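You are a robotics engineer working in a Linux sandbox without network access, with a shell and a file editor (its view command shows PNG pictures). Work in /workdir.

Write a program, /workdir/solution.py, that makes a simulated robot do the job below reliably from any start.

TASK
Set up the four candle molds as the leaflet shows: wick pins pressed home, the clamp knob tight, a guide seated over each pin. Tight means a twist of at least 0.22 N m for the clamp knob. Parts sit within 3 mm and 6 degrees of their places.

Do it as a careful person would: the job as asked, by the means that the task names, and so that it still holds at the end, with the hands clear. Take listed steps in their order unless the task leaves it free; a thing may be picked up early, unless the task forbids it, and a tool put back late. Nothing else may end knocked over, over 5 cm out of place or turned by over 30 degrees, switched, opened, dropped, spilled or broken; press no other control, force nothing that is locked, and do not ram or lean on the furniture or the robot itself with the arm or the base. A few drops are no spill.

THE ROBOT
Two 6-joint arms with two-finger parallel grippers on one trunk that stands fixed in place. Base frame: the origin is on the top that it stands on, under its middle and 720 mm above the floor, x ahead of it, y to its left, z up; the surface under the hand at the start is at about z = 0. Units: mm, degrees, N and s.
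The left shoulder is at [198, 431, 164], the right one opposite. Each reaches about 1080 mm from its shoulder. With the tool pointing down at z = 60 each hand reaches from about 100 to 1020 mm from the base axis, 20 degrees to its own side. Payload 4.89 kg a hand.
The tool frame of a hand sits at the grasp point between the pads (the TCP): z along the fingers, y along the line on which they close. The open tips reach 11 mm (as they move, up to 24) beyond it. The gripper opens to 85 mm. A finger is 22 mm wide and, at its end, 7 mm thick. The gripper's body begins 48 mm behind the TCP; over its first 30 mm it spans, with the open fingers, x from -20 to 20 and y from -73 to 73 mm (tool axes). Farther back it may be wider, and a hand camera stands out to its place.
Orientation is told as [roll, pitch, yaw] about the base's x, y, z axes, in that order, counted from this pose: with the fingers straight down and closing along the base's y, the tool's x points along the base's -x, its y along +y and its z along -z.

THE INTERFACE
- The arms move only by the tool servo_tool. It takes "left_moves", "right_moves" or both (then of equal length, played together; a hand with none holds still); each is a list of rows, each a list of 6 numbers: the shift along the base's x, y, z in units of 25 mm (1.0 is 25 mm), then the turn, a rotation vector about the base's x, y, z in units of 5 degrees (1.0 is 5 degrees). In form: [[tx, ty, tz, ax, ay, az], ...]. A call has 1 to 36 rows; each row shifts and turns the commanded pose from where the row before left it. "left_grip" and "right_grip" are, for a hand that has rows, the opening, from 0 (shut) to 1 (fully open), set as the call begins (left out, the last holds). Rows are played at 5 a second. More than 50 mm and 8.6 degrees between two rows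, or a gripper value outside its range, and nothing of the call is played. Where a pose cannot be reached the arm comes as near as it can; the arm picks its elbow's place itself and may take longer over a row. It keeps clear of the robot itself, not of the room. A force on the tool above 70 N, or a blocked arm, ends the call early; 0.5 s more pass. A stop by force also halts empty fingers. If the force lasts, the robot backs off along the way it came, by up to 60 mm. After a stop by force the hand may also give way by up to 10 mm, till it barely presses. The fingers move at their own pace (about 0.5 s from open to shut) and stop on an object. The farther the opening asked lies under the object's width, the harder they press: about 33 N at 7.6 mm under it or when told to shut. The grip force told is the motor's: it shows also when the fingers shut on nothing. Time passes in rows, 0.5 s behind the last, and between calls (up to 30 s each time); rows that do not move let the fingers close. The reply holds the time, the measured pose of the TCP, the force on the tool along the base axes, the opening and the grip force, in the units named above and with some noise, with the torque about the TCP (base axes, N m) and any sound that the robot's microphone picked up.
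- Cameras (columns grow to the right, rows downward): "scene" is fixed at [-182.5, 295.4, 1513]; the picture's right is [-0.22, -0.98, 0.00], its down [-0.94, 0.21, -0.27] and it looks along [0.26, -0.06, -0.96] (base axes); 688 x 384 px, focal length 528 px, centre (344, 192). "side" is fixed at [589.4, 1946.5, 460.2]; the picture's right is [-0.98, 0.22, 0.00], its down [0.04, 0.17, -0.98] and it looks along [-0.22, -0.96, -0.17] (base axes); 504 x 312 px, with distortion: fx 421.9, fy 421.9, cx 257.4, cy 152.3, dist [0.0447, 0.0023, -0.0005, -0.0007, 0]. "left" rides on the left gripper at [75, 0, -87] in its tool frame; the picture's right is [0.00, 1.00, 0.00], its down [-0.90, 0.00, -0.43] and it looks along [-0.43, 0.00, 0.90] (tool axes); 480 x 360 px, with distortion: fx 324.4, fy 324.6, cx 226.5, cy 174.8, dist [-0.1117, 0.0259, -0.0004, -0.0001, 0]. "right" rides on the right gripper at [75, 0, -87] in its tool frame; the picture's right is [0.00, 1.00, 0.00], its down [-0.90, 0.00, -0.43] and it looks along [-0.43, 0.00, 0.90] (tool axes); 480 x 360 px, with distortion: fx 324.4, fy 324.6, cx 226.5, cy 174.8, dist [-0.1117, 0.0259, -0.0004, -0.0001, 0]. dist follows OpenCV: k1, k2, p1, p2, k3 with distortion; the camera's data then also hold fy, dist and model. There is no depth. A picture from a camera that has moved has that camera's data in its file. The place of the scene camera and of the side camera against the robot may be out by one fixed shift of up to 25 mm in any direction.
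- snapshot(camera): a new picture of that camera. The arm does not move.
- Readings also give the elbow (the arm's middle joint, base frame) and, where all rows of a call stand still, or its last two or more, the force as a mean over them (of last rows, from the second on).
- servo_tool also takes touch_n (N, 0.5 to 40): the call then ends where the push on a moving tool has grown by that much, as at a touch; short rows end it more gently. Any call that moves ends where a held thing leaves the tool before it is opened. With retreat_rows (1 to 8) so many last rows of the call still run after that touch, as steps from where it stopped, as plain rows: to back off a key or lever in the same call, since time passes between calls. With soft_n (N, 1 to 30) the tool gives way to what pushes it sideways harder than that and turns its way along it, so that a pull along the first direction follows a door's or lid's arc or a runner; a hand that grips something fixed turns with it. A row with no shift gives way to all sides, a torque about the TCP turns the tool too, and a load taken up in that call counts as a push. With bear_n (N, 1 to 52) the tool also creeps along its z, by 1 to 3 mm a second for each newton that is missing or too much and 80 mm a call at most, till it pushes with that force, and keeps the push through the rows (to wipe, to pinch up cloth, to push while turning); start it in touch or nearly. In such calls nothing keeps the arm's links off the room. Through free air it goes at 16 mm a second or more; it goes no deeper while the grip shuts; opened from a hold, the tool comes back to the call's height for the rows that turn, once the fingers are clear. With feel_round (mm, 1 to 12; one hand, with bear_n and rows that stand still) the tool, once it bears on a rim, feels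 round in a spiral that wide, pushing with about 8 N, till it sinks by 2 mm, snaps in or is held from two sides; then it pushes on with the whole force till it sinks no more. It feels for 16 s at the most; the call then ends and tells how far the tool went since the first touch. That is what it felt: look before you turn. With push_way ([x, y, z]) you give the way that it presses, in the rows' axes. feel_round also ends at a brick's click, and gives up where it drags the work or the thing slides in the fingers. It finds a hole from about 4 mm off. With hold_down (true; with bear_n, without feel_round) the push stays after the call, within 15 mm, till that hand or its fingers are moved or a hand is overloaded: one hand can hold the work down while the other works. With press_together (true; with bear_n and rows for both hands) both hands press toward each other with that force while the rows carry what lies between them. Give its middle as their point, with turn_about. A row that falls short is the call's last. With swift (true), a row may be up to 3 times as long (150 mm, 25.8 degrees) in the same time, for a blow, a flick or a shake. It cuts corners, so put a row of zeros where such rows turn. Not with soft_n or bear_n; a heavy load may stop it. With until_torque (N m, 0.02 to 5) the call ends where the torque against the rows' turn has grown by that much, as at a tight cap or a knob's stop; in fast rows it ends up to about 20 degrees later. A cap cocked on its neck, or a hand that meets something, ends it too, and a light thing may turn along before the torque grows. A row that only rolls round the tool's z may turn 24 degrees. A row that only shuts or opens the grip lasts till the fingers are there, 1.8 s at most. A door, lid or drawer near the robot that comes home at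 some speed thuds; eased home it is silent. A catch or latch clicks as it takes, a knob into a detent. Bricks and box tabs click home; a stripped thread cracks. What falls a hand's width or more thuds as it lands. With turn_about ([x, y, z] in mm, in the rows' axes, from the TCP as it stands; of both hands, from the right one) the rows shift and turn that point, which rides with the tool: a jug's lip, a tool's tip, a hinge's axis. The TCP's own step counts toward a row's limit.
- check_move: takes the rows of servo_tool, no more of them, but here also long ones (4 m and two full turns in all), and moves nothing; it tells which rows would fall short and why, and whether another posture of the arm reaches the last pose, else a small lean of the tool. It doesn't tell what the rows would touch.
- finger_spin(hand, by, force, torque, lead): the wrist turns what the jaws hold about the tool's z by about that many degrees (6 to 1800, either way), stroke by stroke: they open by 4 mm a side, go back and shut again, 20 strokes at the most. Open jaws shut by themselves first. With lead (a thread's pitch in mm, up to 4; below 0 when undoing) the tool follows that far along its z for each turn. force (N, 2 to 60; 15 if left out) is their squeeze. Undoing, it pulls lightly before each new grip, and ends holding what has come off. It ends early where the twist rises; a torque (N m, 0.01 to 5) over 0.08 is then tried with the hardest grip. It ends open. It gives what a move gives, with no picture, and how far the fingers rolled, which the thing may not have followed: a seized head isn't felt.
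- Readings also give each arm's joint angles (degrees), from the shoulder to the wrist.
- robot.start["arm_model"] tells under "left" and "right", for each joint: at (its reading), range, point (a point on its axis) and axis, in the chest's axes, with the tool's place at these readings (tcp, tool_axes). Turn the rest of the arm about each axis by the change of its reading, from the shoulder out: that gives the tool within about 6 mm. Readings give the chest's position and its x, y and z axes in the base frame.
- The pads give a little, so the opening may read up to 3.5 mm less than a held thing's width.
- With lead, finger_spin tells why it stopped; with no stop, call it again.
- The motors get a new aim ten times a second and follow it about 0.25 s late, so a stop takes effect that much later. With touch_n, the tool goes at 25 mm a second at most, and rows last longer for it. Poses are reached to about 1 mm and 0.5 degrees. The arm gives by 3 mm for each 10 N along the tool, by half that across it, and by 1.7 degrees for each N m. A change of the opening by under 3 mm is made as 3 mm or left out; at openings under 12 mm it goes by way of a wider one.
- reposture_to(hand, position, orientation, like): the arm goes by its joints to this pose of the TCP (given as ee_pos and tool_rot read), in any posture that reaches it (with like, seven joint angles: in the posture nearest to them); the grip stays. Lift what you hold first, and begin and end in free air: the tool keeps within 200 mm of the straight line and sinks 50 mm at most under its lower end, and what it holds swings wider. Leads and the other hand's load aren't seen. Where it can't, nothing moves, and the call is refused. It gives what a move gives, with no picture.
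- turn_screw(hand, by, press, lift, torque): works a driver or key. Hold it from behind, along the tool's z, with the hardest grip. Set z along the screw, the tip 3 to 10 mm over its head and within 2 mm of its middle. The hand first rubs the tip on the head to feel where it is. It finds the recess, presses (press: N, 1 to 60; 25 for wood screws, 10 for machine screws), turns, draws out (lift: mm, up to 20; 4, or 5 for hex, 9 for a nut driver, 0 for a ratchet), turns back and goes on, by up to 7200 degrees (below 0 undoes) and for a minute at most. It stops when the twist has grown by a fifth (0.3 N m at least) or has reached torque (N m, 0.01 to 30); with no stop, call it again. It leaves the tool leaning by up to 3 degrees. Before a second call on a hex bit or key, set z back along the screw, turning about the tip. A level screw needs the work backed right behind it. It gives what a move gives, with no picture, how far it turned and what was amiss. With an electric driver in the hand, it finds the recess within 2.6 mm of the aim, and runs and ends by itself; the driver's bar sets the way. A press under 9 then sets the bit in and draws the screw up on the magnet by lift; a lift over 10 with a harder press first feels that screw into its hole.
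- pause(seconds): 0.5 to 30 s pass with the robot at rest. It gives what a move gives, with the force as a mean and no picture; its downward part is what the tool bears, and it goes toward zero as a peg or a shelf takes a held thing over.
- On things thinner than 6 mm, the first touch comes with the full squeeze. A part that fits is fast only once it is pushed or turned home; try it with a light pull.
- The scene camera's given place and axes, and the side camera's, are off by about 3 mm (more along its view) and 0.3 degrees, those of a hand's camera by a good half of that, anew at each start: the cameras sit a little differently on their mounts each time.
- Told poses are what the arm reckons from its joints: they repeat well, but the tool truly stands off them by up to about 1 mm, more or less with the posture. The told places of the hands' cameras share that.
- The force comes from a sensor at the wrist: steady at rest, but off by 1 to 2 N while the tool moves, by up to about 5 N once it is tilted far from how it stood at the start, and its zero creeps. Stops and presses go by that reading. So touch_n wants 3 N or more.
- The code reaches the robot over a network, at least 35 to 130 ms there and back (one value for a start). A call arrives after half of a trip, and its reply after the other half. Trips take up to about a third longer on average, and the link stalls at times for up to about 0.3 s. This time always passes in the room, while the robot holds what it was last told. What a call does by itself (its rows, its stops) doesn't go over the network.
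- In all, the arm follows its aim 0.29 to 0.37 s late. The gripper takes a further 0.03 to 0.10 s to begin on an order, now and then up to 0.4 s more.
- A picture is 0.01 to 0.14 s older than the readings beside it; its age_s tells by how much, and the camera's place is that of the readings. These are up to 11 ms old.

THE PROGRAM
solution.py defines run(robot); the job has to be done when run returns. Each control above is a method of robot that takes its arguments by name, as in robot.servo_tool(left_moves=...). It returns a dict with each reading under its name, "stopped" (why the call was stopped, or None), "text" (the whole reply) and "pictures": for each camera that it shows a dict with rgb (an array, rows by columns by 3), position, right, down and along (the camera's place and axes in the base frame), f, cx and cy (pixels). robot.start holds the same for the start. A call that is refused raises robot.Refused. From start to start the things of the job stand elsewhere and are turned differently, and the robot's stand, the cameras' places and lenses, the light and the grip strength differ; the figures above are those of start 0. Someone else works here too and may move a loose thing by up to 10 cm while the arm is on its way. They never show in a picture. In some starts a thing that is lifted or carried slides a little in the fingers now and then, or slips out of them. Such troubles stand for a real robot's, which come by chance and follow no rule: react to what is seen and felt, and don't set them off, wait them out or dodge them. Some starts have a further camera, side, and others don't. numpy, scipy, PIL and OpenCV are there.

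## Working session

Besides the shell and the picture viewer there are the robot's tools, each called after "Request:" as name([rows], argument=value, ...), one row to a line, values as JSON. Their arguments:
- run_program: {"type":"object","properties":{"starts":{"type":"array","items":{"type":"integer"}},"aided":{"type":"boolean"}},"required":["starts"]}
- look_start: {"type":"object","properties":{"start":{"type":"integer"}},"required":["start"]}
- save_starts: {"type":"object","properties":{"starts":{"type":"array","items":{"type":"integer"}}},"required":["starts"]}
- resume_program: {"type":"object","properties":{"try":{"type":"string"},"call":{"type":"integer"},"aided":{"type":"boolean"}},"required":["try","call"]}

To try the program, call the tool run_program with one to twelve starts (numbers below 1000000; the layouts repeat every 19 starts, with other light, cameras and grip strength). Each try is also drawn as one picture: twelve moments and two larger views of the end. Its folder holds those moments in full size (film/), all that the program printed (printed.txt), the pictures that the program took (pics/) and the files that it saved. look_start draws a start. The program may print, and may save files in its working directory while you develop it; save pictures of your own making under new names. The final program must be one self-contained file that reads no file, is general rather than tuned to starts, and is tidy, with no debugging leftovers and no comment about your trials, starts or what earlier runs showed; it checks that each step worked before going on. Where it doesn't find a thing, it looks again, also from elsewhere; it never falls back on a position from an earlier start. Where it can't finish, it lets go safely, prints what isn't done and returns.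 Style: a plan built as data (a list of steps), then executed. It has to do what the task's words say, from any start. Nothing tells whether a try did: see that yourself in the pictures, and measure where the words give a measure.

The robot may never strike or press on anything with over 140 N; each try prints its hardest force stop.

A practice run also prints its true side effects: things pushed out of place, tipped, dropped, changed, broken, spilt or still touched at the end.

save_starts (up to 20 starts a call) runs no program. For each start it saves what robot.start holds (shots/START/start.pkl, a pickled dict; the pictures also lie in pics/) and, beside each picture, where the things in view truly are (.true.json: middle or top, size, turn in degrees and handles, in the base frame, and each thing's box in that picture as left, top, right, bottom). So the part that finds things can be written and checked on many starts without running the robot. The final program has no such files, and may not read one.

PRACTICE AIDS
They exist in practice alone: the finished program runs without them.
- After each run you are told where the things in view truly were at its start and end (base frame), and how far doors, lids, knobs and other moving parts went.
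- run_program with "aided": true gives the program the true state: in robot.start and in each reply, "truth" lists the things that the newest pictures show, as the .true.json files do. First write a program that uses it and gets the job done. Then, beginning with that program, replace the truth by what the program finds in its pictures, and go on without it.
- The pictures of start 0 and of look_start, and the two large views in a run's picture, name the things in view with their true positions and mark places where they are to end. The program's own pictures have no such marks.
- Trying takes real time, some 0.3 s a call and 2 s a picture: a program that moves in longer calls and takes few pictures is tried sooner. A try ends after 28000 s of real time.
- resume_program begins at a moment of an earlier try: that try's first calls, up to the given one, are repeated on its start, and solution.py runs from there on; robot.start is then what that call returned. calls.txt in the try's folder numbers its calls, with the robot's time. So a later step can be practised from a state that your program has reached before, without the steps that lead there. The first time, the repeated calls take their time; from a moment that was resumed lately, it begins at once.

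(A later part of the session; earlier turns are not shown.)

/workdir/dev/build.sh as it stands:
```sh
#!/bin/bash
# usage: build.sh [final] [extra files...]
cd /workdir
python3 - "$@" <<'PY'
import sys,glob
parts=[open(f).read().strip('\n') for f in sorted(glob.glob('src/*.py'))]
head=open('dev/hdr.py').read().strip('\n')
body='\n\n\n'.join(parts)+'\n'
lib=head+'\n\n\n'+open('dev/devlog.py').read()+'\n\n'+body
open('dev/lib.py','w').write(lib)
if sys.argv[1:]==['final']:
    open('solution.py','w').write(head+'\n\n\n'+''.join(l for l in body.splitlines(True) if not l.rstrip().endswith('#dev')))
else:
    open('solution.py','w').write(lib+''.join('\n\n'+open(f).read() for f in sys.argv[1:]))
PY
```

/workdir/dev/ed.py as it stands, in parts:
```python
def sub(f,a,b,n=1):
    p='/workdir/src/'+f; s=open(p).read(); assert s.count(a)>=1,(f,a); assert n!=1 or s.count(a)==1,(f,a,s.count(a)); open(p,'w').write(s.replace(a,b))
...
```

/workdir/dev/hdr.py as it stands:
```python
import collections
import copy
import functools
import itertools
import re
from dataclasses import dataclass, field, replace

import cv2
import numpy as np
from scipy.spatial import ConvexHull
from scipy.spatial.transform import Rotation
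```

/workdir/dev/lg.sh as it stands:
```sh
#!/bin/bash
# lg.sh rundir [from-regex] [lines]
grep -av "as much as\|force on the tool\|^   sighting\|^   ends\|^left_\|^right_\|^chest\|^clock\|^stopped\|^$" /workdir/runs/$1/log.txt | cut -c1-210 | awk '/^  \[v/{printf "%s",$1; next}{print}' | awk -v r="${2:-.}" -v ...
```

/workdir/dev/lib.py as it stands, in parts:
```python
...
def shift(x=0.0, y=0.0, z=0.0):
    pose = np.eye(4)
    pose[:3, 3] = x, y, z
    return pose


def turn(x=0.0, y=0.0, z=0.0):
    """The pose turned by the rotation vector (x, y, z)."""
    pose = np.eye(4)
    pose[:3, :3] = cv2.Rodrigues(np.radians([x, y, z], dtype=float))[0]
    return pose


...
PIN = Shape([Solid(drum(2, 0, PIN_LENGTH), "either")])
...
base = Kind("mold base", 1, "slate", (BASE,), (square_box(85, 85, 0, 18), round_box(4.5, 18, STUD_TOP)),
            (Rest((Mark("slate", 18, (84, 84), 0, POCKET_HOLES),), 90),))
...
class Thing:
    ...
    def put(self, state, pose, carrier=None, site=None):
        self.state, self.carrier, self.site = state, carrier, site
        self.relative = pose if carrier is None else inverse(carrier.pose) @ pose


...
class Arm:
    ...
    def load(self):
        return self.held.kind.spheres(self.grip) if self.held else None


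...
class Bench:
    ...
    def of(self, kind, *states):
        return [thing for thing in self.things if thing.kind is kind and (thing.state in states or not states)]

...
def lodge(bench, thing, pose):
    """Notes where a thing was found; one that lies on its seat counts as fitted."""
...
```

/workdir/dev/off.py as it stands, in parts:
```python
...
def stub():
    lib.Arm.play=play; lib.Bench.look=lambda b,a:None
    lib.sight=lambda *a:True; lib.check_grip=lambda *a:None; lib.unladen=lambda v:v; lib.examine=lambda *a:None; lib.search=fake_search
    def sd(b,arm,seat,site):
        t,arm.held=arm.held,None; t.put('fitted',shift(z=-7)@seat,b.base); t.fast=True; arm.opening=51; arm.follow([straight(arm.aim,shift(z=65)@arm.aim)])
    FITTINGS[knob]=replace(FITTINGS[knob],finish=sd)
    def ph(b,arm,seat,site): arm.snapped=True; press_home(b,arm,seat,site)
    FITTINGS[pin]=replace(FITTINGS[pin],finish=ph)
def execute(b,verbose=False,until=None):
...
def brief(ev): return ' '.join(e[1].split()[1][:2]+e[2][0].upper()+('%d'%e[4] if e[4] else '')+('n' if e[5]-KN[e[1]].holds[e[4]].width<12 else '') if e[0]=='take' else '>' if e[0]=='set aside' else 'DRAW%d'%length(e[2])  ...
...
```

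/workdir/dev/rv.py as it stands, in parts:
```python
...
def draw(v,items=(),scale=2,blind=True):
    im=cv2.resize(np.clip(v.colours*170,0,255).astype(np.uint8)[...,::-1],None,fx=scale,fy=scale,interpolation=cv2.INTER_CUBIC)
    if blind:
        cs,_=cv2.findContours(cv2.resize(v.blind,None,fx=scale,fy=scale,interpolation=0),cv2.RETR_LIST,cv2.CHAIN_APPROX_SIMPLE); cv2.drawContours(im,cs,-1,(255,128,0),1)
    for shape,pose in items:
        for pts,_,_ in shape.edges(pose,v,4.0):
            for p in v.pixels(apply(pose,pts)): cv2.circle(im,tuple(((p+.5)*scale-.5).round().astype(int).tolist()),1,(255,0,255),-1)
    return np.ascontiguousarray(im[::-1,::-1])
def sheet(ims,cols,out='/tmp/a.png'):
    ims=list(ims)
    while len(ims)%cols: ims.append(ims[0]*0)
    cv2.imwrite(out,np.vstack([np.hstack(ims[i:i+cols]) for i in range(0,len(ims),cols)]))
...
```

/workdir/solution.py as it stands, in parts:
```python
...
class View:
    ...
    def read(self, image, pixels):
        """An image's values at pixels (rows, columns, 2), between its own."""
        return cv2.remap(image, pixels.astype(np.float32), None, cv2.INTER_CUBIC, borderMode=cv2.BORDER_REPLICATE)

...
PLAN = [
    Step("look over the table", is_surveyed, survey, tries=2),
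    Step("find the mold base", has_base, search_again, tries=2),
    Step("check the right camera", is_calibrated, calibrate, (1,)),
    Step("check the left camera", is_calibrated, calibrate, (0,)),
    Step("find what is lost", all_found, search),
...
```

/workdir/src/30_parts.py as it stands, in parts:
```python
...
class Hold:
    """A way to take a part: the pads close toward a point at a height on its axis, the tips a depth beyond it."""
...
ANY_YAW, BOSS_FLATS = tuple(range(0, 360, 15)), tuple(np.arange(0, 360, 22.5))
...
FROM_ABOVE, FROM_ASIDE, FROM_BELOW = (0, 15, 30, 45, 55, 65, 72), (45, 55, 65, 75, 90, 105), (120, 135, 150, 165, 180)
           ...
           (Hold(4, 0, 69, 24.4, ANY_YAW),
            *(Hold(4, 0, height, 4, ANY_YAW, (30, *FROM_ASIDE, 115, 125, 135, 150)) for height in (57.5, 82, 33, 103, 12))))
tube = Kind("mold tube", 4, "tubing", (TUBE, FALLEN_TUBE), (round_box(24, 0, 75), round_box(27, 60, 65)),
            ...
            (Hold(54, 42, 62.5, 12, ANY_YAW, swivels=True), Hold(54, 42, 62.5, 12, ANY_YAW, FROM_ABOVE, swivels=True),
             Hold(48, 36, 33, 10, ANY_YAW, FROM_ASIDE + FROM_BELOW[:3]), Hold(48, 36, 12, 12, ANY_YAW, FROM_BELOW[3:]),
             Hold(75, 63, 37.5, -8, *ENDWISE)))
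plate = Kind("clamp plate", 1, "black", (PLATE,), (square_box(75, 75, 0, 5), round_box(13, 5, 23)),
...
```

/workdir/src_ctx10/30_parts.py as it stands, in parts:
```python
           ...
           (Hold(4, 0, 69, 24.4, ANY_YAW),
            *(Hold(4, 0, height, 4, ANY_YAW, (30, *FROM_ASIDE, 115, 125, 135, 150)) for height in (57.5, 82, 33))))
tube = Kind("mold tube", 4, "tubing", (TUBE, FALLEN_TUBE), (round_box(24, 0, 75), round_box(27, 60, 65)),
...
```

Request:
run_program(starts=[14,33], aided=true)

```text
start 14: the program ran to its end; ended at 541 s after 288 calls; force stops 0; side effects: none; picture: runs/040_start14/film.png
truly, at the start (base frame, mm): mold base middle [275.0, 0.0, 62.0], turned -90.0 degrees; rubber seal middle [445.0, 99.0, 12.0], turned 20.0 degrees; mold tube middle [365.0, -231.0, 38.0], turned -96.0 degrees; pin guide middle [582.0, -341.0, 10.0], turned -151.0 degrees; rubber seal middle [127.0, -6.0, 12.0], turned 112.0 degrees; mold tube middle [299.0, 341.0, 26.0], turned -104.0 degrees; pin guide middle [437.0, -334.0, 10.0], turned -41.0 degrees; rubber seal middle [243.0, 196.0, 12.0], turned 100.0 degrees; mold tube middle [395.0, 207.0, 38.0], turned 95.0 degrees; pin guide middle [132.0, -141.0, 10.0], turned -107.0 degrees; rubber seal middle [429.0, 468.0, 12.0], turned -53.0 degrees; mold tube middle [291.0, 392.0, 38.0], turned 152.0 degrees; pin guide middle [472.0, -79.0, 10.0], turned -134.0 degrees; clamp plate middle [276.0, -484.0, 12.0], turned 48.0 degrees; wick pin middle [229.0, -145.0, 63.0], turned -93.0 degrees; wick pin middle [225.0, -225.0, 63.0], turned -93.0 degrees
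truly, at the end (base frame, mm): mold base middle [275.0, 0.0, 62.0], turned -90.0 degrees; rubber seal middle [445.0, 99.0, 12.0], turned 20.0 degrees; mold tube middle [365.0, -231.0, 38.0], turned -96.0 degrees; pin guide middle [582.0, -341.0, 10.0], turned -151.0 degrees; rubber seal middle [127.0, -6.0, 12.0], turned 112.0 degrees; mold tube middle [297.0, 337.0, 26.0], turned -105.0 degrees; pin guide middle [437.0, -334.0, 10.0], turned -41.0 degrees; rubber seal middle [243.0, 196.0, 12.0], turned 100.0 degrees; mold tube middle [395.0, 207.0, 38.0], turned 95.0 degrees; pin guide middle [132.0, -141.0, 10.0], turned -107.0 degrees; rubber seal middle [429.0, 468.0, 12.0], turned -53.0 degrees; mold tube middle [479.0, 194.0, 38.0], turned 106.0 degrees; pin guide middle [472.0, -79.0, 10.0], turned -134.0 degrees; clamp plate middle [276.0, -484.0, 12.0], turned 48.0 degrees; wick pin middle [229.0, -145.0, 63.0], turned -93.0 degrees; wick pin middle [225.0, -225.0, 63.0], turned -93.0 degrees
33/55 lifted (1.3 -0.1 -1.8 | -0.0 -0.3 -0.0) 0.69 47.5 38.6 TRUE off [ 2. -1.  1.] tilt 87 model tilt 87
   upright (2.6 0.5 0.2 | 0.0 4.5 0.0) 0.74 47.5 38.4 TRUE off [ 0. -1.  2.] tilt 0 model tilt 0
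   5 s on (2.7 0.5 0.1 | 0.0 4.5 0.0) 0.72 47.5 39.1 TRUE off [ 0. -1.  2.] tilt 0 model tilt 0
40/68 lifted (1.3 -0.3 -1.7 | -0.0 0.4 0.0) 0.73 47.2 38.7 TRUE off [ 1. -0. -0.] tilt 88 model tilt 87
   upright (1.0 1.1 -1.3 | 0.0 0.5 -0.0) 0.53 47.2 38.5 TRUE off [-1. -0.  2.] tilt 1 model tilt 0
   5 s on (1.0 1.1 -1.3 | 0.0 0.5 -0.0) 0.54 47.2 38.5 TRUE off [-1. -0.  2.] tilt 1 model tilt 0
38/58 lifted (1.6 -0.5 -2.1 | 0.0 1.0 0.0) 0.66 47.2 38.5 TRUE off [ 2. -1. -0.] tilt 87 model tilt 87
   upright (0.9 0.7 -1.1 | 0.0 0.1 0.0) 0.65 47.2 38.6 TRUE off [-0. -0.  1.] tilt 1 model tilt 0
   5 s on (1.0 0.7 -1.2 | 0.0 0.0 -0.0) 0.66 47.2 39.2 TRUE off [-0. -0.  1.] tilt 1 model tilt 0
33/55 lifted (1.5 0.1 -1.2 | -0.0 -0.6 0.0) 0.7 48.0 39.3 TRUE off [ 2. -1. -1.] tilt 88 model tilt 87
   upright (2.5 1.4 0.4 | 0.0 4.1 -0.0) 0.76 48.0 38.9 TRUE off [-0. -0.  2.] tilt 1 model tilt 0
   5 s on (2.5 1.3 0.4 | 0.0 4.2 -0.0) 0.74 48.0 38.5 TRUE off [-0. -0.  2.] tilt 1 model tilt 0
40/68 lifted (0.8 -0.2 -1.8 | 0.0 1.5 -0.0) 0.7 47.5 38.9 TRUE off [ 1. -0.  0.] tilt 87 model tilt 87
   upright (1.1 0.9 -1.3 | 0.0 1.5 0.0) 0.53 47.5 38.7 TRUE off [-0. -1.  1.] tilt 1 model tilt 0
   5 s on (1.0 1.0 -1.3 | -0.0 1.5 0.0) 0.51 47.5 38.8 TRUE off [-0. -1.  1.] tilt 1 model tilt 0

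start 33: the program ran to its end; ended at 497 s after 267 calls; force stops 0; side effects: none; picture: runs/040_start33/film.png
truly, at the start (base frame, mm): mold base middle [275.0, 0.0, 62.0], turned -90.0 degrees; rubber seal middle [445.0, 99.0, 12.0], turned 20.0 degrees; mold tube middle [365.0, -231.0, 38.0], turned -96.0 degrees; pin guide middle [582.0, -341.0, 10.0], turned -151.0 degrees; rubber seal middle [127.0, -6.0, 12.0], turned 112.0 degrees; mold tube middle [299.0, 341.0, 26.0], turned -104.0 degrees; pin guide middle [437.0, -334.0, 10.0], turned -41.0 degrees; rubber seal middle [243.0, 196.0, 12.0], turned 100.0 degrees; mold tube middle [395.0, 207.0, 38.0], turned 95.0 degrees; pin guide middle [132.0, -141.0, 10.0], turned -107.0 degrees; rubber seal middle [429.0, 468.0, 12.0], turned -53.0 degrees; mold tube middle [291.0, 392.0, 38.0], turned 152.0 degrees; pin guide middle [472.0, -79.0, 10.0], turned -134.0 degrees; clamp plate middle [276.0, -484.0, 12.0], turned 48.0 degrees; wick pin middle [229.0, -145.0, 63.0], turned -93.0 degrees; wick pin middle [227.0, -185.0, 63.0], turned -93.0 degrees
truly, at the end (base frame, mm): mold base middle [275.0, 0.0, 62.0], turned -90.0 degrees; rubber seal middle [445.0, 99.0, 12.0], turned 20.0 degrees; mold tube middle [365.0, -231.0, 38.0], turned -96.0 degrees; pin guide middle [582.0, -341.0, 10.0], turned -151.0 degrees; rubber seal middle [127.0, -6.0, 12.0], turned 112.0 degrees; mold tube middle [286.0, 334.0, 26.0], turned -105.0 degrees; pin guide middle [437.0, -334.0, 10.0], turned -41.0 degrees; rubber seal middle [243.0, 196.0, 12.0], turned 100.0 degrees; mold tube middle [395.0, 207.0, 38.0], turned 95.0 degrees; pin guide middle [132.0, -141.0, 10.0], turned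 -107.0 degrees; rubber seal middle [429.0, 468.0, 12.0], turned -53.0 degrees; mold tube middle [480.0, 180.0, 38.0], turned 106.0 degrees; pin guide middle [472.0, -79.0, 10.0], turned -134.0 degrees; clamp plate middle [276.0, -484.0, 12.0], turned 48.0 degrees; wick pin middle [229.0, -145.0, 63.0], turned -93.0 degrees; wick pin middle [227.0, -185.0, 63.0], turned -93.0 degrees
33/55 lifted (0.3 -0.2 0.1 | 0.0 0.1 -0.0) 0.7 47.6 40.3 TRUE off [ 1. -0.  0.] tilt 87 model tilt 87
   upright (0.8 1.0 1.8 | 0.0 2.7 -0.0) 0.6 47.6 40.0 TRUE off [-0.  0.  1.] tilt 0 model tilt 0
   5 s on (1.9 1.0 1.2 | 0.0 4.9 -0.0) 0.75 47.6 40.3 TRUE off [-0.  0.  1.] tilt 0 model tilt 0
40/68 lifted (1.0 -0.2 -0.7 | -0.0 0.3 0.0) 0.71 47.6 40.6 TRUE off [ 0. -0. -1.] tilt 88 model tilt 87
   upright (0.9 0.6 -0.9 | -0.0 0.1 0.0) 0.54 47.6 41.0 TRUE off [-1. -0.  1.] tilt 1 model tilt 0
   5 s on (0.8 0.7 -0.8 | 0.0 0.1 -0.0) 0.54 47.6 40.7 TRUE off [-1. -0.  1.] tilt 1 model tilt 0
38/58 lifted (1.0 -0.2 -1.2 | -0.0 1.1 0.0) 0.69 47.9 40.6 TRUE off [ 0.  0. -1.] tilt 87 model tilt 87
   upright (0.7 1.0 -0.2 | -0.0 -0.2 -0.0) 0.67 47.9 40.2 TRUE off [-0. -1.  1.] tilt 1 model tilt 0
   5 s on (0.6 0.9 -0.2 | 0.0 -0.2 -0.0) 0.67 47.9 40.8 TRUE off [-0. -1.  0.] tilt 1 model tilt 0
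33/55 lifted (1.0 0.1 0.2 | -0.0 -1.0 0.0) 0.7 47.9 40.8 TRUE off [ 1.  0. -1.] tilt 88 model tilt 87
the mold tube has left the left hand
40/68 lifted (1.4 -0.5 -1.0 | 0.0 0.7 0.0) 0.71 47.3 41.5 TRUE off [ 2. -0. -1.] tilt 87 model tilt 87
   upright (1.0 0.5 -1.1 | 0.0 0.6 -0.0) 0.53 47.3 40.5 TRUE off [-0. -1.  1.] tilt 0 model tilt 0
   5 s on (0.9 0.6 -1.1 | -0.0 0.7 -0.0) 0.52 47.3 40.3 TRUE off [-0. -1.  1.] tilt 0 model tilt 0
```

```bash
cd /workdir; grep -a '^!!' runs/040_start*/log.txt | cut -d: -f2- | cut -c1-150
```

```text
!! 33/55 lifted (1.3 -0.1 -1.8 | -0.0 -0.3 -0.0) 0.69 47.5 38.6 TRUE off [ 2. -1.  1.] tilt 87 model tilt 87
!!    upright (2.6 0.5 0.2 | 0.0 4.5 0.0) 0.74 47.5 38.4 TRUE off [ 0. -1.  2.] tilt 0 model tilt 0
!!    5 s on (2.7 0.5 0.1 | 0.0 4.5 0.0) 0.72 47.5 39.1 TRUE off [ 0. -1.  2.] tilt 0 model tilt 0
!! 40/68 lifted (1.3 -0.3 -1.7 | -0.0 0.4 0.0) 0.73 47.2 38.7 TRUE off [ 1. -0. -0.] tilt 88 model tilt 87
!!    upright (1.0 1.1 -1.3 | 0.0 0.5 -0.0) 0.53 47.2 38.5 TRUE off [-1. -0.  2.] tilt 1 model tilt 0
!!    5 s on (1.0 1.1 -1.3 | 0.0 0.5 -0.0) 0.54 47.2 38.5 TRUE off [-1. -0.  2.] tilt 1 model tilt 0
!! 38/58 lifted (1.6 -0.5 -2.1 | 0.0 1.0 0.0) 0.66 47.2 38.5 TRUE off [ 2. -1. -0.] tilt 87 model tilt 87
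!!    upright (0.9 0.7 -1.1 | 0.0 0.1 0.0) 0.65 47.2 38.6 TRUE off [-0. -0.  1.] tilt 1 model tilt 0
!!    5 s on (1.0 0.7 -1.2 | 0.0 0.0 -0.0) 0.66 47.2 39.2 TRUE off [-0. -0.  1.] tilt 1 model tilt 0
!! 33/55 lifted (1.5 0.1 -1.2 | -0.0 -0.6 0.0) 0.7 48.0 39.3 TRUE off [ 2. -1. -1.] tilt 88 model tilt 87
!!    upright (2.5 1.4 0.4 | 0.0 4.1 -0.0) 0.76 48.0 38.9 TRUE off [-0. -0.  2.] tilt 1 model tilt 0
!!    5 s on (2.5 1.3 0.4 | 0.0 4.2 -0.0) 0.74 48.0 38.5 TRUE off [-0. -0.  2.] tilt 1 model tilt 0
!! 40/68 lifted (0.8 -0.2 -1.8 | 0.0 1.5 -0.0) 0.7 47.5 38.9 TRUE off [ 1. -0.  0.] tilt 87 model tilt 87
!!    upright (1.1 0.9 -1.3 | 0.0 1.5 0.0) 0.53 47.5 38.7 TRUE off [-0. -1.  1.] tilt 1 model tilt 0
!!    5 s on (1.0 1.0 -1.3 | -0.0 1.5 0.0) 0.51 47.5 38.8 TRUE off [-0. -1.  1.] tilt 1 model tilt 0
!! 33/55 lifted (0.3 -0.2 0.1 | 0.0 0.1 -0.0) 0.7 47.6 40.3 TRUE off [ 1. -0.  0.] tilt 87 model tilt 87
!!    upright (0.8 1.0 1.8 | 0.0 2.7 -0.0) 0.6 47.6 40.0 TRUE off [-0.  0.  1.] tilt 0 model tilt 0
!!    5 s on (1.9 1.0 1.2 | 0.0 4.9 -0.0) 0.75 47.6 40.3 TRUE off [-0.  0.  1.] tilt 0 model tilt 0
!! 40/68 lifted (1.0 -0.2 -0.7 | -0.0 0.3 0.0) 0.71 47.6 40.6 TRUE off [ 0. -0. -1.] tilt 88 model tilt 87
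!!    upright (0.9 0.6 -0.9 | -0.0 0.1 0.0) 0.54 47.6 41.0 TRUE off [-1. -0.  1.] tilt 1 model tilt 0
!!    5 s on (0.8 0.7 -0.8 | 0.0 0.1 -0.0) 0.54 47.6 40.7 TRUE off [-1. -0.  1.] tilt 1 model tilt 0
!! 38/58 lifted (1.0 -0.2 -1.2 | -0.0 1.1 0.0) 0.69 47.9 40.6 TRUE off [ 0.  0. -1.] tilt 87 model tilt 87
!!    upright (0.7 1.0 -0.2 | -0.0 -0.2 -0.0) 0.67 47.9 40.2 TRUE off [-0. -1.  1.] tilt 1 model tilt 0
!!    5 s on (0.6 0.9 -0.2 | 0.0 -0.2 -0.0) 0.67 47.9 40.8 TRUE off [-0. -1.  0.] tilt 1 model tilt 0
!! 33/55 lifted (1.0 0.1 0.2 | -0.0 -1.0 0.0) 0.7 47.9 40.8 TRUE off [ 1.  0. -1.] tilt 88 model tilt 87
!! the mold tube has left the left hand
!! 40/68 lifted (1.4 -0.5 -1.0 | 0.0 0.7 0.0) 0.71 47.3 41.5 TRUE off [ 2. -0. -1.] tilt 87 model tilt 87
!!    upright (1.0 0.5 -1.1 | 0.0 0.6 -0.0) 0.53 47.3 40.5 TRUE off [-0. -1.  1.] tilt 0 model tilt 0
!!    5 s on (0.9 0.6 -1.1 | -0.0 0.7 -0.0) 0.52 47.3 40.3 TRUE off [-0. -1.  1.] tilt 0 model tilt 0
```

```bash
cd /workdir/dev; ls | tr '\n' ' '; cat fall.py; ./r <<'E'
from ed import *
sub('30_parts.py','''Hold(48, 36, 33, 10, ANY_YAW, FROM_ASIDE + FROM_BELOW[:3]), Hold(48, 36, 12, 12, ANY_YAW, FROM_BELOW[3:]),
             Hold(75,''','''Hold(48, 36, 38, 10, ANY_YAW, (57, *FROM_ASIDE[2:], *FROM_BELOW[:3])),
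             Hold(48, 36, 12, 12, ANY_YAW, FROM_BELOW[3:]), Hold(75,''')
E
./build.sh
```

```text
a.png b.png build.sh c.png chk.py col.py d.png d1.py d2.py devlog.py dims1.py dims2.py dims3.py e1.py e2.py e3.py e4.py e5.py e6.py e7.py e8.py ed.py f_base.png f_guide.png f_guide8.png f_knob.png f_plate.png f_plate8.png f_rack.png f_seal.png f_seal8.png f_tube.png f_tube8.png fall.py fit0.py from_v.py hdr.py inject.py k.py kin0.py l2.py layouts.pkl layouts.py left.png lg.sh lib.py lib0.py m8.pkl m8_left.npy m8_right.npy mont.py off.py ortho.py ov0.png ov1.png ov2.png ov3.png overview.py pins.py probe.py prof.py r right.png rv.py sd.py sd2.py smoke.py st.py survey.py sv.py sv2.py t1.py t2.py t3.py t4.py t5.py t_lean.py t_pin.py t_pin8.py t_seal.py t_slid.py t_slid2.py t_survey.py things.py util.py why.py why2.py why3.py why4.py x0.py x1.py # planner test: one part of a kind lies in an odd way somewhere between its place and the base
from off import *
import why as W, signal
UPS={seal:[(0,0,-1),(1,0,0),(0,0,1)],pin:[(1,0,0)],tube:[(0,0,-1),(1,0,0.05),(1,0,0.05),(1,0,0.05)],knob:[(0,0,-1),(0,1,0),(0,0,1)],guide:[(0,0,-1),(0,1,0),(0,1,-.17),(0,0,1)]}
LS=layouts()
def alarm(*a): raise TimeoutError
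signal.signal(signal.SIGALRM,alarm)
def make(seed):
    r=np.random.default_rng(seed); n=sorted(LS)[r.integers(len(LS))]; kind=list(UPS)[seed%5]
    b=setup(n,LS[n])
    if not has_room(b): b.base.put('loose',shift(30,-15)@b.base.pose)
    for k in (seal,pin,tube,plate,knob):
        if k is kind: break
        for t,site in zip(b.of(k),FITTINGS[k].sites): t.put('fitted',seat_of(b,k,site),b.base,site); t.fast=True
    ts=b.of(kind); t=ts[r.integers(kind.count)]; a=t.middle; up=np.array(UPS[kind][r.integers(len(UPS[kind]))],float); up/=length(up)
    for o,site in zip([o for o in ts if o is not t],FITTINGS[kind].sites): o.put('fitted',seat_of(b,kind,site),b.base,site); o.fast=True
    for _ in range(1000):
        p=a+r.uniform()**2*(b.base.middle-a)+r.normal(0,70,3); pose=shift(*p[:2])@turn(z=r.uniform(0,360))@kind.resting(up)
        if b.on_table(p) and gap_to_blocks(kind.spheres(pose),b.blocks([t])+MAST+[post(shift(60,y),80,0,200) for y in (420,-420)])>1: break
    lib.log=lambda *a,**k:None; lodge(b,t,settled(kind,pose))
    return b,t,n,kind,up,p
def case(seed,verbose=False):
    b,t,n,kind,up,p=make(seed); t0=time.process_time(); signal.alarm(150)
    try: res,ev=execute(b,verbose,lambda s:s.action in (fit_part,review) and (not s.arguments or s.arguments[0] is not kind))
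    except TimeoutError: res,ev='FAIL time',[]
    signal.alarm(0)
    print(seed,n,kind.name,up.round(1),p[:2].round(),res,brief(ev),'cpu %.0f'%(time.process_time()-t0),flush=True)
    if res!='ok' and verbose:
        for t in b.of(kind,'loose'): W.why(b,t,90*round(tilt_of(t.pose)/90))
stub()
if __name__=='__main__':
    a=[int(x) for x in sys.argv[1:]]
    for s in (range(*a) if len(a)>1 else a): case(s,len(a)==1)
```

```bash
cd /workdir/dev; cat from_v.py; (OMP_NUM_THREADS=1 timeout 500 python3 fall.py 2 152 5 > /tmp/f1.txt 2>&1 &) ; OMP_NUM_THREADS=1 timeout 500 python3 fall.py 3 153 5 > /tmp/f2.txt 2>&1; sleep 20; for f in /tmp/f1.txt /tmp/f2.txt; do wc -l < $f; grep -v " ok " $f | cut -c1-170; done; head -6 /tmp/f1.txt | cut -c1-140;  head -6 /tmp/f2.txt | cut -c1-140; grep -a -n "1122\.\|1123\.\|1124\." ../runs/038_start108/calls.txt
```

```text
# plans on from a saved state
from rv import *
import why as W
b,arm,v=load(sys.argv[1],int(sys.argv[2])); stub()
for t in b.of(pin,'fitted'): t.fast=True
t0=time.time(); r,ev=execute(b); print(r,brief(ev),'cpu %.0f'%(time.time()-t0))
if r!='ok':
    k=next(k for k in KINDS if k.name in r.split(':')[1])
    for t in b.of(k,'loose'): W.why(b,t,90*round(tilt_of(t.pose)/90))
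27
30
28 12 clamp knob [0. 0. 1.] [385.  70.] FAIL clear the mold base: the pin guide can't be taken out of the way  cpu 1
68 9 clamp knob [0. 1. 0.] [382. 146.] FAIL put on the clamp knob: no clamp knob can be brought to its place  cpu 1
138 12 clamp knob [0. 1. 0.] [245.  67.] FAIL clear the mold base: the pin guide can't be taken out of the way  cpu 1
2 15 mold tube [ 0.  0. -1.] [160. 236.] ok tuL2 > tuL2 > tuL cpu 4
7 17 mold tube [1. 0. 0.] [264. 284.] ok tuR2 > tuR cpu 3
12 11 mold tube [1. 0. 0.] [221. 192.] ok tuL2 > tuL cpu 2
17 14 mold tube [ 0.  0. -1.] [271. 152.] ok tuL2 > tuL2 > tuL cpu 3
22 14 mold tube [1. 0. 0.] [407. -66.] ok tuR2 > tuR cpu 2
27 0 mold tube [ 0.  0. -1.] [337. 578.] ok tuL2 > tuL2 > tuL cpu 4
3 15 clamp knob [ 0.  0. -1.] [ 515. -270.] ok knR2 > knR2 > knR cpu 3
8 13 clamp knob [ 0.  0. -1.] [427. -28.] ok knR2 > knL2 > knR2 > knR cpu 7
13 17 clamp knob [0. 0. 1.] [449. -91.] ok knR cpu 1
18 16 clamp knob [0. 1. 0.] [ 379. -270.] ok knR2 > knR cpu 2
23 0 clamp knob [0. 0. 1.] [392. -51.] ok knR cpu 1
28 12 clamp knob [0. 0. 1.] [385.  70.] FAIL clear the mold base: the pin guide can't be taken out of the way  cpu 1
627:627 1122.9 s servo_tool
628:628 1124.3 s servo_tool
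629:629 1124.5 s check_move
```

```bash
cd /workdir; cat > dev/mkresume.py <<'E'
# mkresume.py RUN V : writes dev/resume.py, which starts from the state saved with picture V (held things count as lost)
import sys,pickle,base64
st=pickle.load(open(f'/workdir/runs/{sys.argv[1]}/v{int(sys.argv[2]):03d}.pkl','rb'))['state']
open('/workdir/dev/resume.py','w').write('''import base64
STATE=pickle.loads(base64.b64decode(%r))
_init=Bench.__init__
def init(b,robot):
    _init(b,robot); st=STATE
    for t,(name,state,c,rel,site) in zip(b.things,st['things']):
        t.state,t.relative,t.site=state,rel,site; t.carrier=None if c is None else b.things[c]; t.fast=state=='fitted'
        if state=='held': t.state='lost'
    b.leaflet=st['leaflet']; b.span=st['span']; b.views=[None]*6
    for a,s in zip(b.arms,st['arms']): a.tint,a.mount,a.calibrated=s['tint'],s['mount'],s['calibrated']
Bench.__init__=init
'''%base64.b64encode(pickle.dumps(st)))
E
python3 dev/mkresume.py 038_start108 83; dev/build.sh dev/resume.py; dev/lg.sh 038_start108 "put on the clamp knob" 12 | cut -c1-100
```

```text
== put on the clamp knob 1088 real 1319 cpu 44
take clamp knob right (405.9 -146.4 33.2 | 0.0 0.0 14.8) 0 58.0 [0. 0. 1.] 1088.5
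[v081  sight clamp knob (-1.6 -0.2 0.0 | 0.0 0.0 -1.5) 0.87 1.0
[v082  sight clamp knob (-0.1 0.0 0.0 | 0.0 0.0 -0.0) 0.84 1.0
  closed 34.4 37.8 [ 0.34 -0.22 -0.36] (403.7 -147.2 33.5 | 0.1 -0.2 13.0)
   INJECT clamp knob (245.0 88.1 161.0 | 0.4 -0.0 25.6)
   SOUND ['heard: thud'] 1122.9
!! put on the clamp knob: the clamp knob has left the right hand
== find what is lost 1124 real 1358 cpu 45
  examine [205. 117. 173.]
[v083[v084[v085[v086  sight mold base (0.7 1.2 0.0 | 0.0 0.0 -0.3) 0.77 1.0
  sight clamp plate (0.1 0.1 0.0 | 0.0 0.0 -0.2) 0.86 0.67
```

Request:
resume_program(try="038_start108", call=628, aided=true)

```text
start 108: the program ran to its end; ended at 1842 s after 313 calls; force stops 0; side effects: none; picture: runs/041_start108/film.png
truly, at the start (base frame, mm): mold base middle [196.0, 124.0, 62.0], turned 178.0 degrees; rubber seal middle [199.0, 411.0, 12.0], turned 10.0 degrees; mold tube middle [459.0, 336.0, 38.0], turned -76.0 degrees; pin guide middle [415.0, -298.0, 10.0], turned 93.0 degrees; rubber seal middle [92.0, 271.0, 12.0], turned -93.0 degrees; mold tube middle [357.0, 7.0, 38.0], turned -89.0 degrees; pin guide middle [330.0, 180.0, 10.0], turned 51.0 degrees; rubber seal middle [205.0, 319.0, 12.0], turned -124.0 degrees; mold tube middle [360.0, 345.0, 38.0], turned -88.0 degrees; pin guide middle [332.0, 249.0, 10.0], turned 45.0 degrees; rubber seal middle [274.0, 614.0, 12.0], turned 13.0 degrees; mold tube middle [295.0, 430.0, 38.0], turned -87.0 degrees; pin guide middle [470.0, 180.0, 10.0], turned -39.0 degrees; clamp plate middle [204.0, -287.0, 12.0], turned 160.0 degrees; wick pin middle [218.0, -8.0, 63.0], turned -74.0 degrees; wick pin middle [229.0, -46.0, 63.0], turned -74.0 degrees
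truly, at the end (base frame, mm): mold base middle [195.0, 124.0, 62.0], turned 178.0 degrees; rubber seal middle [239.0, 165.0, 23.0], turned -81.0 degrees; mold tube middle [236.0, 80.0, 63.0], turned -93.0 degrees; pin guide middle [239.0, 165.0, 103.0], turned -48.0 degrees; rubber seal middle [155.0, 167.0, 23.0], turned 159.0 degrees; mold tube middle [155.0, 168.0, 63.0], turned 169.0 degrees; pin guide middle [151.0, 82.0, 103.0], turned 133.0 degrees; rubber seal middle [152.0, 83.0, 23.0], turned -95.0 degrees; mold tube middle [152.0, 83.0, 63.0], turned -45.0 degrees; pin guide middle [155.0, 167.0, 103.0], turned 43.0 degrees; rubber seal middle [236.0, 80.0, 23.0], turned 174.0 degrees; mold tube middle [240.0, 165.0, 63.0], turned -30.0 degrees; pin guide middle [236.0, 80.0, 103.0], turned -137.0 degrees; clamp plate middle [195.0, 124.0, 101.0], turned 178.0 degrees; wick pin middle [155.0, 167.0, 74.0], turned -177.0 degrees; wick pin middle [152.0, 83.0, 74.0], turned 43.0 degrees
the pin guide is not where it should be
The four molds are set up.
```

```bash
cd /workdir; F='sight rubber\|sight mold base\|sight pin r\|sight mold t\|sight pin g\|backed\|   fit'; dev/lg.sh 041_start108 "." 200 | grep -v "$F" | cut -c1-150 | head -40; cd dev; ./r <<'E'
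from rv import *
stub()
b,arm,v=load('038_start107',len(glob.glob('/workdir/runs/038_start107/v*.pkl')))
for t in b.of(pin,'fitted'): t.fast=True
t=b.of(pin,'lost')[0]; lodge(b,t,shift(282,267.2,21)@turn(z=94.2)@turn(y=-89.9))
r,ev=execute(b,until=lambda s:'tube' in s.title); print(r,brief(ev))
if r!='ok':
    import why; why.why(b,t)
E
```

```text
== find what is lost 1124 real 0 cpu 1
  examine [205. 117. 173.]
  sight clamp plate (0.1 0.0 0.0 | 0.0 0.0 -0.2) 0.89 0.66
[v005[v006  examine [424. 172.   0.]
!! the pin guide is not where it should be
  found clamp knob (424.0 172.2 27.3 | -179.7 -0.4 18.5) 179 
  found pin guide (391.9 255.4 0.0 | 0.0 0.0 89.8) 0 TRUE off [ 0. -0.  0.] tilt 0
== put on the clamp knob 1215 real 168 cpu 12
take clamp knob left (417.1 164.4 27.1 | -0.2 45.5 -131.6) 2 61.0 [-0.9  0.5  0. ] 1214.8
[v011  sight clamp knob (-0.6 0.5 -0.0 | -0.0 0.0 0.9) 0.79 1.0
[v012  sight clamp knob (-0.4 -0.1 -0.0 | -0.0 0.0 0.2) 0.77 1.0
  closed 38.1 37.5 [-1.36  1.23 -0.38] (416.1 163.6 27.5 | -0.1 45.4 -132.2)
set aside (393.4 117.6 16.8 | 90.0 60.0 -15.0) (393.5 117.8 27.4 | -0.7 -45.1 -104.5)
  put at (393.0 117.2 19.0 | 90.6 60.1 -14.9)
  examine [390. 105.  19.]
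  found clamp knob (392.4 115.9 17.2 | 87.6 -59.1 -13.9) 89 
take clamp knob left (384.8 88.7 30.0 | 1.0 -33.8 73.5) 2 61.0 [0. 0. 1.] 1290.2
[v017  sight clamp knob (-0.6 1.0 -0.4 | 2.6 1.5 0.1) 0.82 1.0
[v018  sight clamp knob (0.1 -0.1 -0.3 | -1.3 -0.8 -0.0) 0.64 1.0
  closed 38.1 37.5 [-0.58  1.16  0.66] (385.1 89.1 30.6 | 1.1 -34.0 74.9)
set aside (375.0 45.0 -0.0 | 0.0 0.0 60.0) (375.0 57.8 28.7 | -0.1 54.8 89.9)
  put at (375.3 44.9 -0.3 | 0.0 0.2 59.8)
take clamp knob left (375.3 44.9 33.2 | 0.0 0.0 59.8) 0 58.0 [0. 0. 1.] 1362.3
[v019  sight clamp knob (-0.4 0.6 0.0 | 0.0 0.0 1.7) 0.81 1.0
[v020  sight clamp knob (0.3 0.0 0.0 | 0.0 0.0 -0.4) 0.83 1.0
  closed 34.4 37.6 [-0.87  0.63  0.56] (375.6 44.9 33.3 | -0.2 0.2 60.9)
[v021  in hand (0.8 0.4 -0.0 | 0.0 0.0 0.3) 0.72 [0.68, 0.68, 0.66, 0.0] 34.4
  lowered -0.2 True [-0.1  0. ] [-1.2  0.1  1.8] 34.4
  spun 1080.0 7 149.6 None 1463.4
  spun 940.0 6 147.7 None 1525.8
  spun 129.0 3 147.3 the twist at the wrist rose to the torque asked for 1550.8
  spun 0.0 2 147.6 the twist at the wrist rose to the torque asked for 1562.8
[v022  knob (0.0 -0.0 113.2 | 0.0 0.0 20.5) 0.7916666666666666
== seat pin guide 1 1564 real 961 cpu 23
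take pin guide left (331.6 249.9 25.7 | 0.0 0.0 -45.3) 0 80.0 [0. 0. 1.] 1564.4
  closed 55.9 32.5 [-0.5   0.52  0.6 ] (331.1 249.7 25.1 | -0.1 -0.1 -45.5)
[v025  in hand (0.8 -0.7 0.0 | 0.0 0.0 0.3) 0.84 [0.83, 0.82, 0.34, 0.33] 55.9
  lowered 0.5 True [ 0.2 -0.7] [-0.9  0.   1.1] 55.9
== seat pin guide 2 1609 real 1032 cpu 25
take pin guide left (392.1 255.4 25.7 | 0.0 0.0 -0.1) 0 80.0 [0. 0. 1.] 1609.1Traceback (most recent call last):
  File "/workdir/dev/_t3109.py", line 3, in <module>
    b,arm,v=load('038_start107',len(glob.glob('/workdir/runs/038_start107/v*.pkl')))
            ~~~~^^^^^^^^^^^^^^^^^^^^^^^^^^^^^^^^^^^^^^^^^^^^^^^^^^^^^^^^^^^^^^^^^^^^
  File "/workdir/dev/rv.py", line 16, in load
    arm=b.arms[d['arm']=='right']; v=b.look(arm); v.rgb=pic['rgb']; v.truth=d.get('truth')
                                                  ^^^^^
AttributeError: 'NoneType' object has no attribute 'rgb' and no __dict__ for setting new attributes
```

```bash
cd /workdir/dev; cat > /tmp/t107.py <<'E'
from rv import *
N=len(glob.glob('/workdir/runs/038_start107/v*.pkl'))
b,arm,v=load('038_start107',N)
sheet([draw(load('038_start107',i)[2],[(PIN,shift(282,267.2,21)@turn(z=94.2)@turn(y=-89.9))][:i==N],scale=1) for i in (N-2,N-1,N)],3)
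stub()
for t in b.of(pin,'fitted'): t.fast=True
b.base.put('loose',b.base.pose); lib.SHOULDER_SWEEP=200
t=b.of(pin,'lost')[0]; lodge(b,t,shift(282,267.2,21)@turn(z=94.2)@turn(y=-89.9))
r,ev=execute(b,until=lambda s:'tube' in s.title); print(r,brief(ev))
if r!='ok':
    import why; why.why(b,t)
E
./r < /tmp/t107.py 2>&1 | cut -c1-400
```

```text
  found wick pin (282.0 267.2 21.0 | 0.0 -89.9 94.2) 90 
FAIL insert wick pin 4: no wick pin can be brought to its place 
wick pin (282.0 267.2 21.0 | 0.0 -89.9 94.2) near [('mold base', array([273., 227.])), ('pin guide', array([397., 184.]))] leaflet (546.0 114.8 0.0 | 0.0 27.7 7.3)
  left {'joints': 25, 'hand': 31, 'hand+self+fore': 4}
  right {'hand': 47, 'joints': 13}
```

View /tmp/a.png

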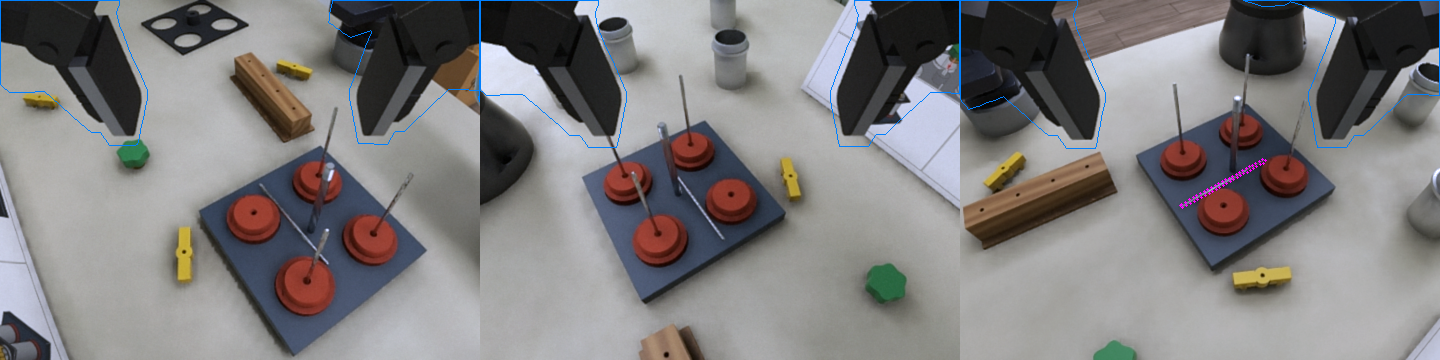

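```bash
cd /workdir/dev; ./r <<'E'
from ed import *
sub('30_parts.py','''(57.5, 82, 33, 103, 12))))''','''(57.5, 82, 33))))''')
h=open('hdr.py').read()
if not h.startswith('"""'):
    open('hdr.py','w').write('''"""Sets up the four candle molds as the leaflet shows: seals, wick pins, tubes, clamp plate, clamp knob, pin guides.

The hands' cameras find the parts, and each part's shape is fitted to the pictures. The arms travel on ways that are
checked against all that is known to stand on the table. Each part is felt down onto its seat and checked there; one
that has been moved or has slipped is searched for and taken up again. PLAN, at the end of the file, lists the steps.
"""

'''+h)
E
./build.sh final; cd ..; awk 'length>120{print FILENAME":"FNR": "length}' solution.py | tr '\n' ' '; echo; python3 - <<'E'
import ast,re,collections
s=open('/workdir/solution.py').read(); t=ast.parse(s)
names=collections.Counter(re.findall(r'[A-Za-z_]\w*',re.sub(r'#.*|"""[\s\S]*?"""','',s)))
defs=set()
for n in ast.walk(t):
    if isinstance(n,(ast.FunctionDef,ast.ClassDef)): defs.add(n.name)
    if isinstance(n,ast.Name) and isinstance(n.ctx,ast.Store): defs.add(n.id)
    if isinstance(n,ast.Attribute) and isinstance(n.ctx,ast.Store): defs.add(n.attr)
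    if isinstance(n,ast.alias): defs.add(n.asname or n.name)
print('once:',[d for d in defs if names[d]<2])
for f in ast.walk(t):
    if isinstance(f,ast.FunctionDef):
        loads={n.id for n in ast.walk(f) if isinstance(n,ast.Name) and isinstance(n.ctx,ast.Load)}
        un=[n.id for n in ast.walk(f) if isinstance(n,ast.Name) and isinstance(n.ctx,ast.Store) and n.id not in loads and n.id!='_']+[a.arg for a in f.args.args if a.arg not in loads and a.arg!='self']
        if un: print(f.name,un)
top={n.name for n in t.body if isinstance(n,(ast.FunctionDef,ast.ClassDef))}|{x.id for n in t.body if isinstance(n,ast.Assign) for tg in n.targets for x in ast.walk(tg) if isinstance(x,ast.Name)}
sh=collections.defaultdict(set)
for f in ast.walk(t):
    if isinstance(f,ast.FunctionDef):
        for n in ast.walk(f):
            if isinstance(n,ast.Name) and isinstance(n.ctx,ast.Store) and n.id in top: sh[n.id].add(f.name)
            if isinstance(n,ast.arg) and n.arg in top: sh[n.arg].add(f.name)
print(dict(sh)); print(len(s.splitlines()))
print([ (f.name,f.end_lineno-f.lineno) for f in ast.walk(t) if isinstance(f,ast.FunctionDef) and f.end_lineno-f.lineno>32])
E
```

```text
solution.py:81: 123 solution.py:289: 122 solution.py:855: 121 solution.py:876: 122 solution.py:1107: 125 solution.py:1364: 123 solution.py:1372: 124 solution.py:1536: 122 solution.py:1787: 131 solution.py:2308: 121 solution.py:2320: 127 solution.py:2490: 124 
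once: ['run', '__add__']
marked_places ['score', 'score']
screw_down ['seat']
{'along': {'nearest_edges'}, 'grasps': {'slants'}, 'lift': {'links'}}
2576
[('fit_shape', 41)]
```

```bash
cd /workdir; awk 'length>120{print FNR": "$0}' solution.py
```

```text
81:     """The pose turned about its z by the multiple of a period, or by any angle if that is 0, that is most like another."""
289:         cap = [186 * aside + 38 * (np.cos(angle) * ahead - np.sin(angle) * UP) for angle in np.radians(range(0, 181, 30))]
855:              Hold(53, 43, 8, 6, ANY_YAW, FROM_ASIDE[3:] + (110, 125) + FROM_BELOW[1:]), Hold(23, 13, 11.5, 0, *ENDWISE)),
876:               Hold(16, 5, 14, 7, (0, 180), FROM_ABOVE + FROM_BELOW[3:]), Hold(11.5, 0, 13.25, 5, (0, 180), *ENDWISE[1:])))
1107:         groups = (carried(pose[None], spheres) for spheres in (hand_spheres(self.opening), self.load) if spheres is not None)
1364:         if len(different) < most and all((misfit(pose, other, kind.period) > (8, 8, 18, 18)).any() for other in different):
1372:         fit = fit_shape(kind.shape, pose, views, (slack, slack, slack, 2 * slack, 2 * slack, 2 * slack * (kind.period > 0)),
1536:                 aside = [] if parked is other.aim else legs and self.space(other, other_at=arm.aim).way(other.aim, parked)
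1787:     fits = [fit for fit in fits if fit.good(0.55, 0.25) and is_free(bench, kind, fit.pose) and not is_known(kind, fit.pose, others)
2308:     return bench.base.pose is not None and (bool(bench.of(seal, "fitted")) or shoulder_room(bench, bench.base.pose) >= 0)
2320:                      if shoulder_room(bench, shift(*offset) @ bench.base.pose) > 7), None) for way in circle(1, 0, corners=24)]
2490:         thing.put("fitted", shift(z=FITTINGS[pin].entry - FITTINGS[pin].seat) @ seat_of(bench, pin, site), bench.base, site)
```

```bash
cd /workdir; ls; cat dev/build.sh; wc -l src/*; awk 'length>120{print FILENAME":"FNR": "length}' src/*.py
```

```text
dev
pics
runs
shots
solution.py
src
src_ctx10
src_ctx5
src_ctx7
start0
#!/bin/bash
# usage: build.sh [final] [extra files...]
cd /workdir
python3 - "$@" <<'PY'
import sys,glob
parts=[open(f).read().strip('\n') for f in sorted(glob.glob('src/*.py'))]
head=open('dev/hdr.py').read().strip('\n')
body='\n\n\n'.join(parts)+'\n'
lib=head+'\n\n\n'+open('dev/devlog.py').read()+'\n\n'+body
open('dev/lib.py','w').write(lib)
if sys.argv[1:]==['final']:
    open('solution.py','w').write(head+'\n\n\n'+''.join(l for l in body.splitlines(True) if not l.rstrip().endswith('#dev')))
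else:
    open('solution.py','w').write(lib+''.join('\n\n'+open(f).read() for f in sys.argv[1:]))
PY
   164 src/00_geometry.py
   117 src/10_kinematics.py
   383 src/20_vision.py
   220 src/30_parts.py
   270 src/40_arms.py
   119 src/50_finding.py
   114 src/55_locating.py
   176 src/60_bench.py
   312 src/65_search.py
   377 src/70_handling.py
    78 src/75_room.py
   165 src/80_fitting.py
    71 src/90_plan.py
  2566 total
src/00_geometry.py:61: 123
src/10_kinematics.py:105: 122
src/30_parts.py:171: 121
src/30_parts.py:192: 122
src/40_arms.py:72: 173
src/40_arms.py:73: 197
src/40_arms.py:82: 187
src/40_arms.py:204: 125
src/50_finding.py:78: 151
src/55_locating.py:71: 123
src/55_locating.py:79: 124
src/60_bench.py:127: 122
src/65_search.py:116: 155
src/65_search.py:205: 250
src/65_search.py:207: 131
src/70_handling.py:181: 165
src/70_handling.py:226: 192
src/75_room.py:42: 121
src/75_room.py:54: 127
src/80_fitting.py:39: 146
src/80_fitting.py:96: 134
src/80_fitting.py:105: 131
src/80_fitting.py:150: 124
```

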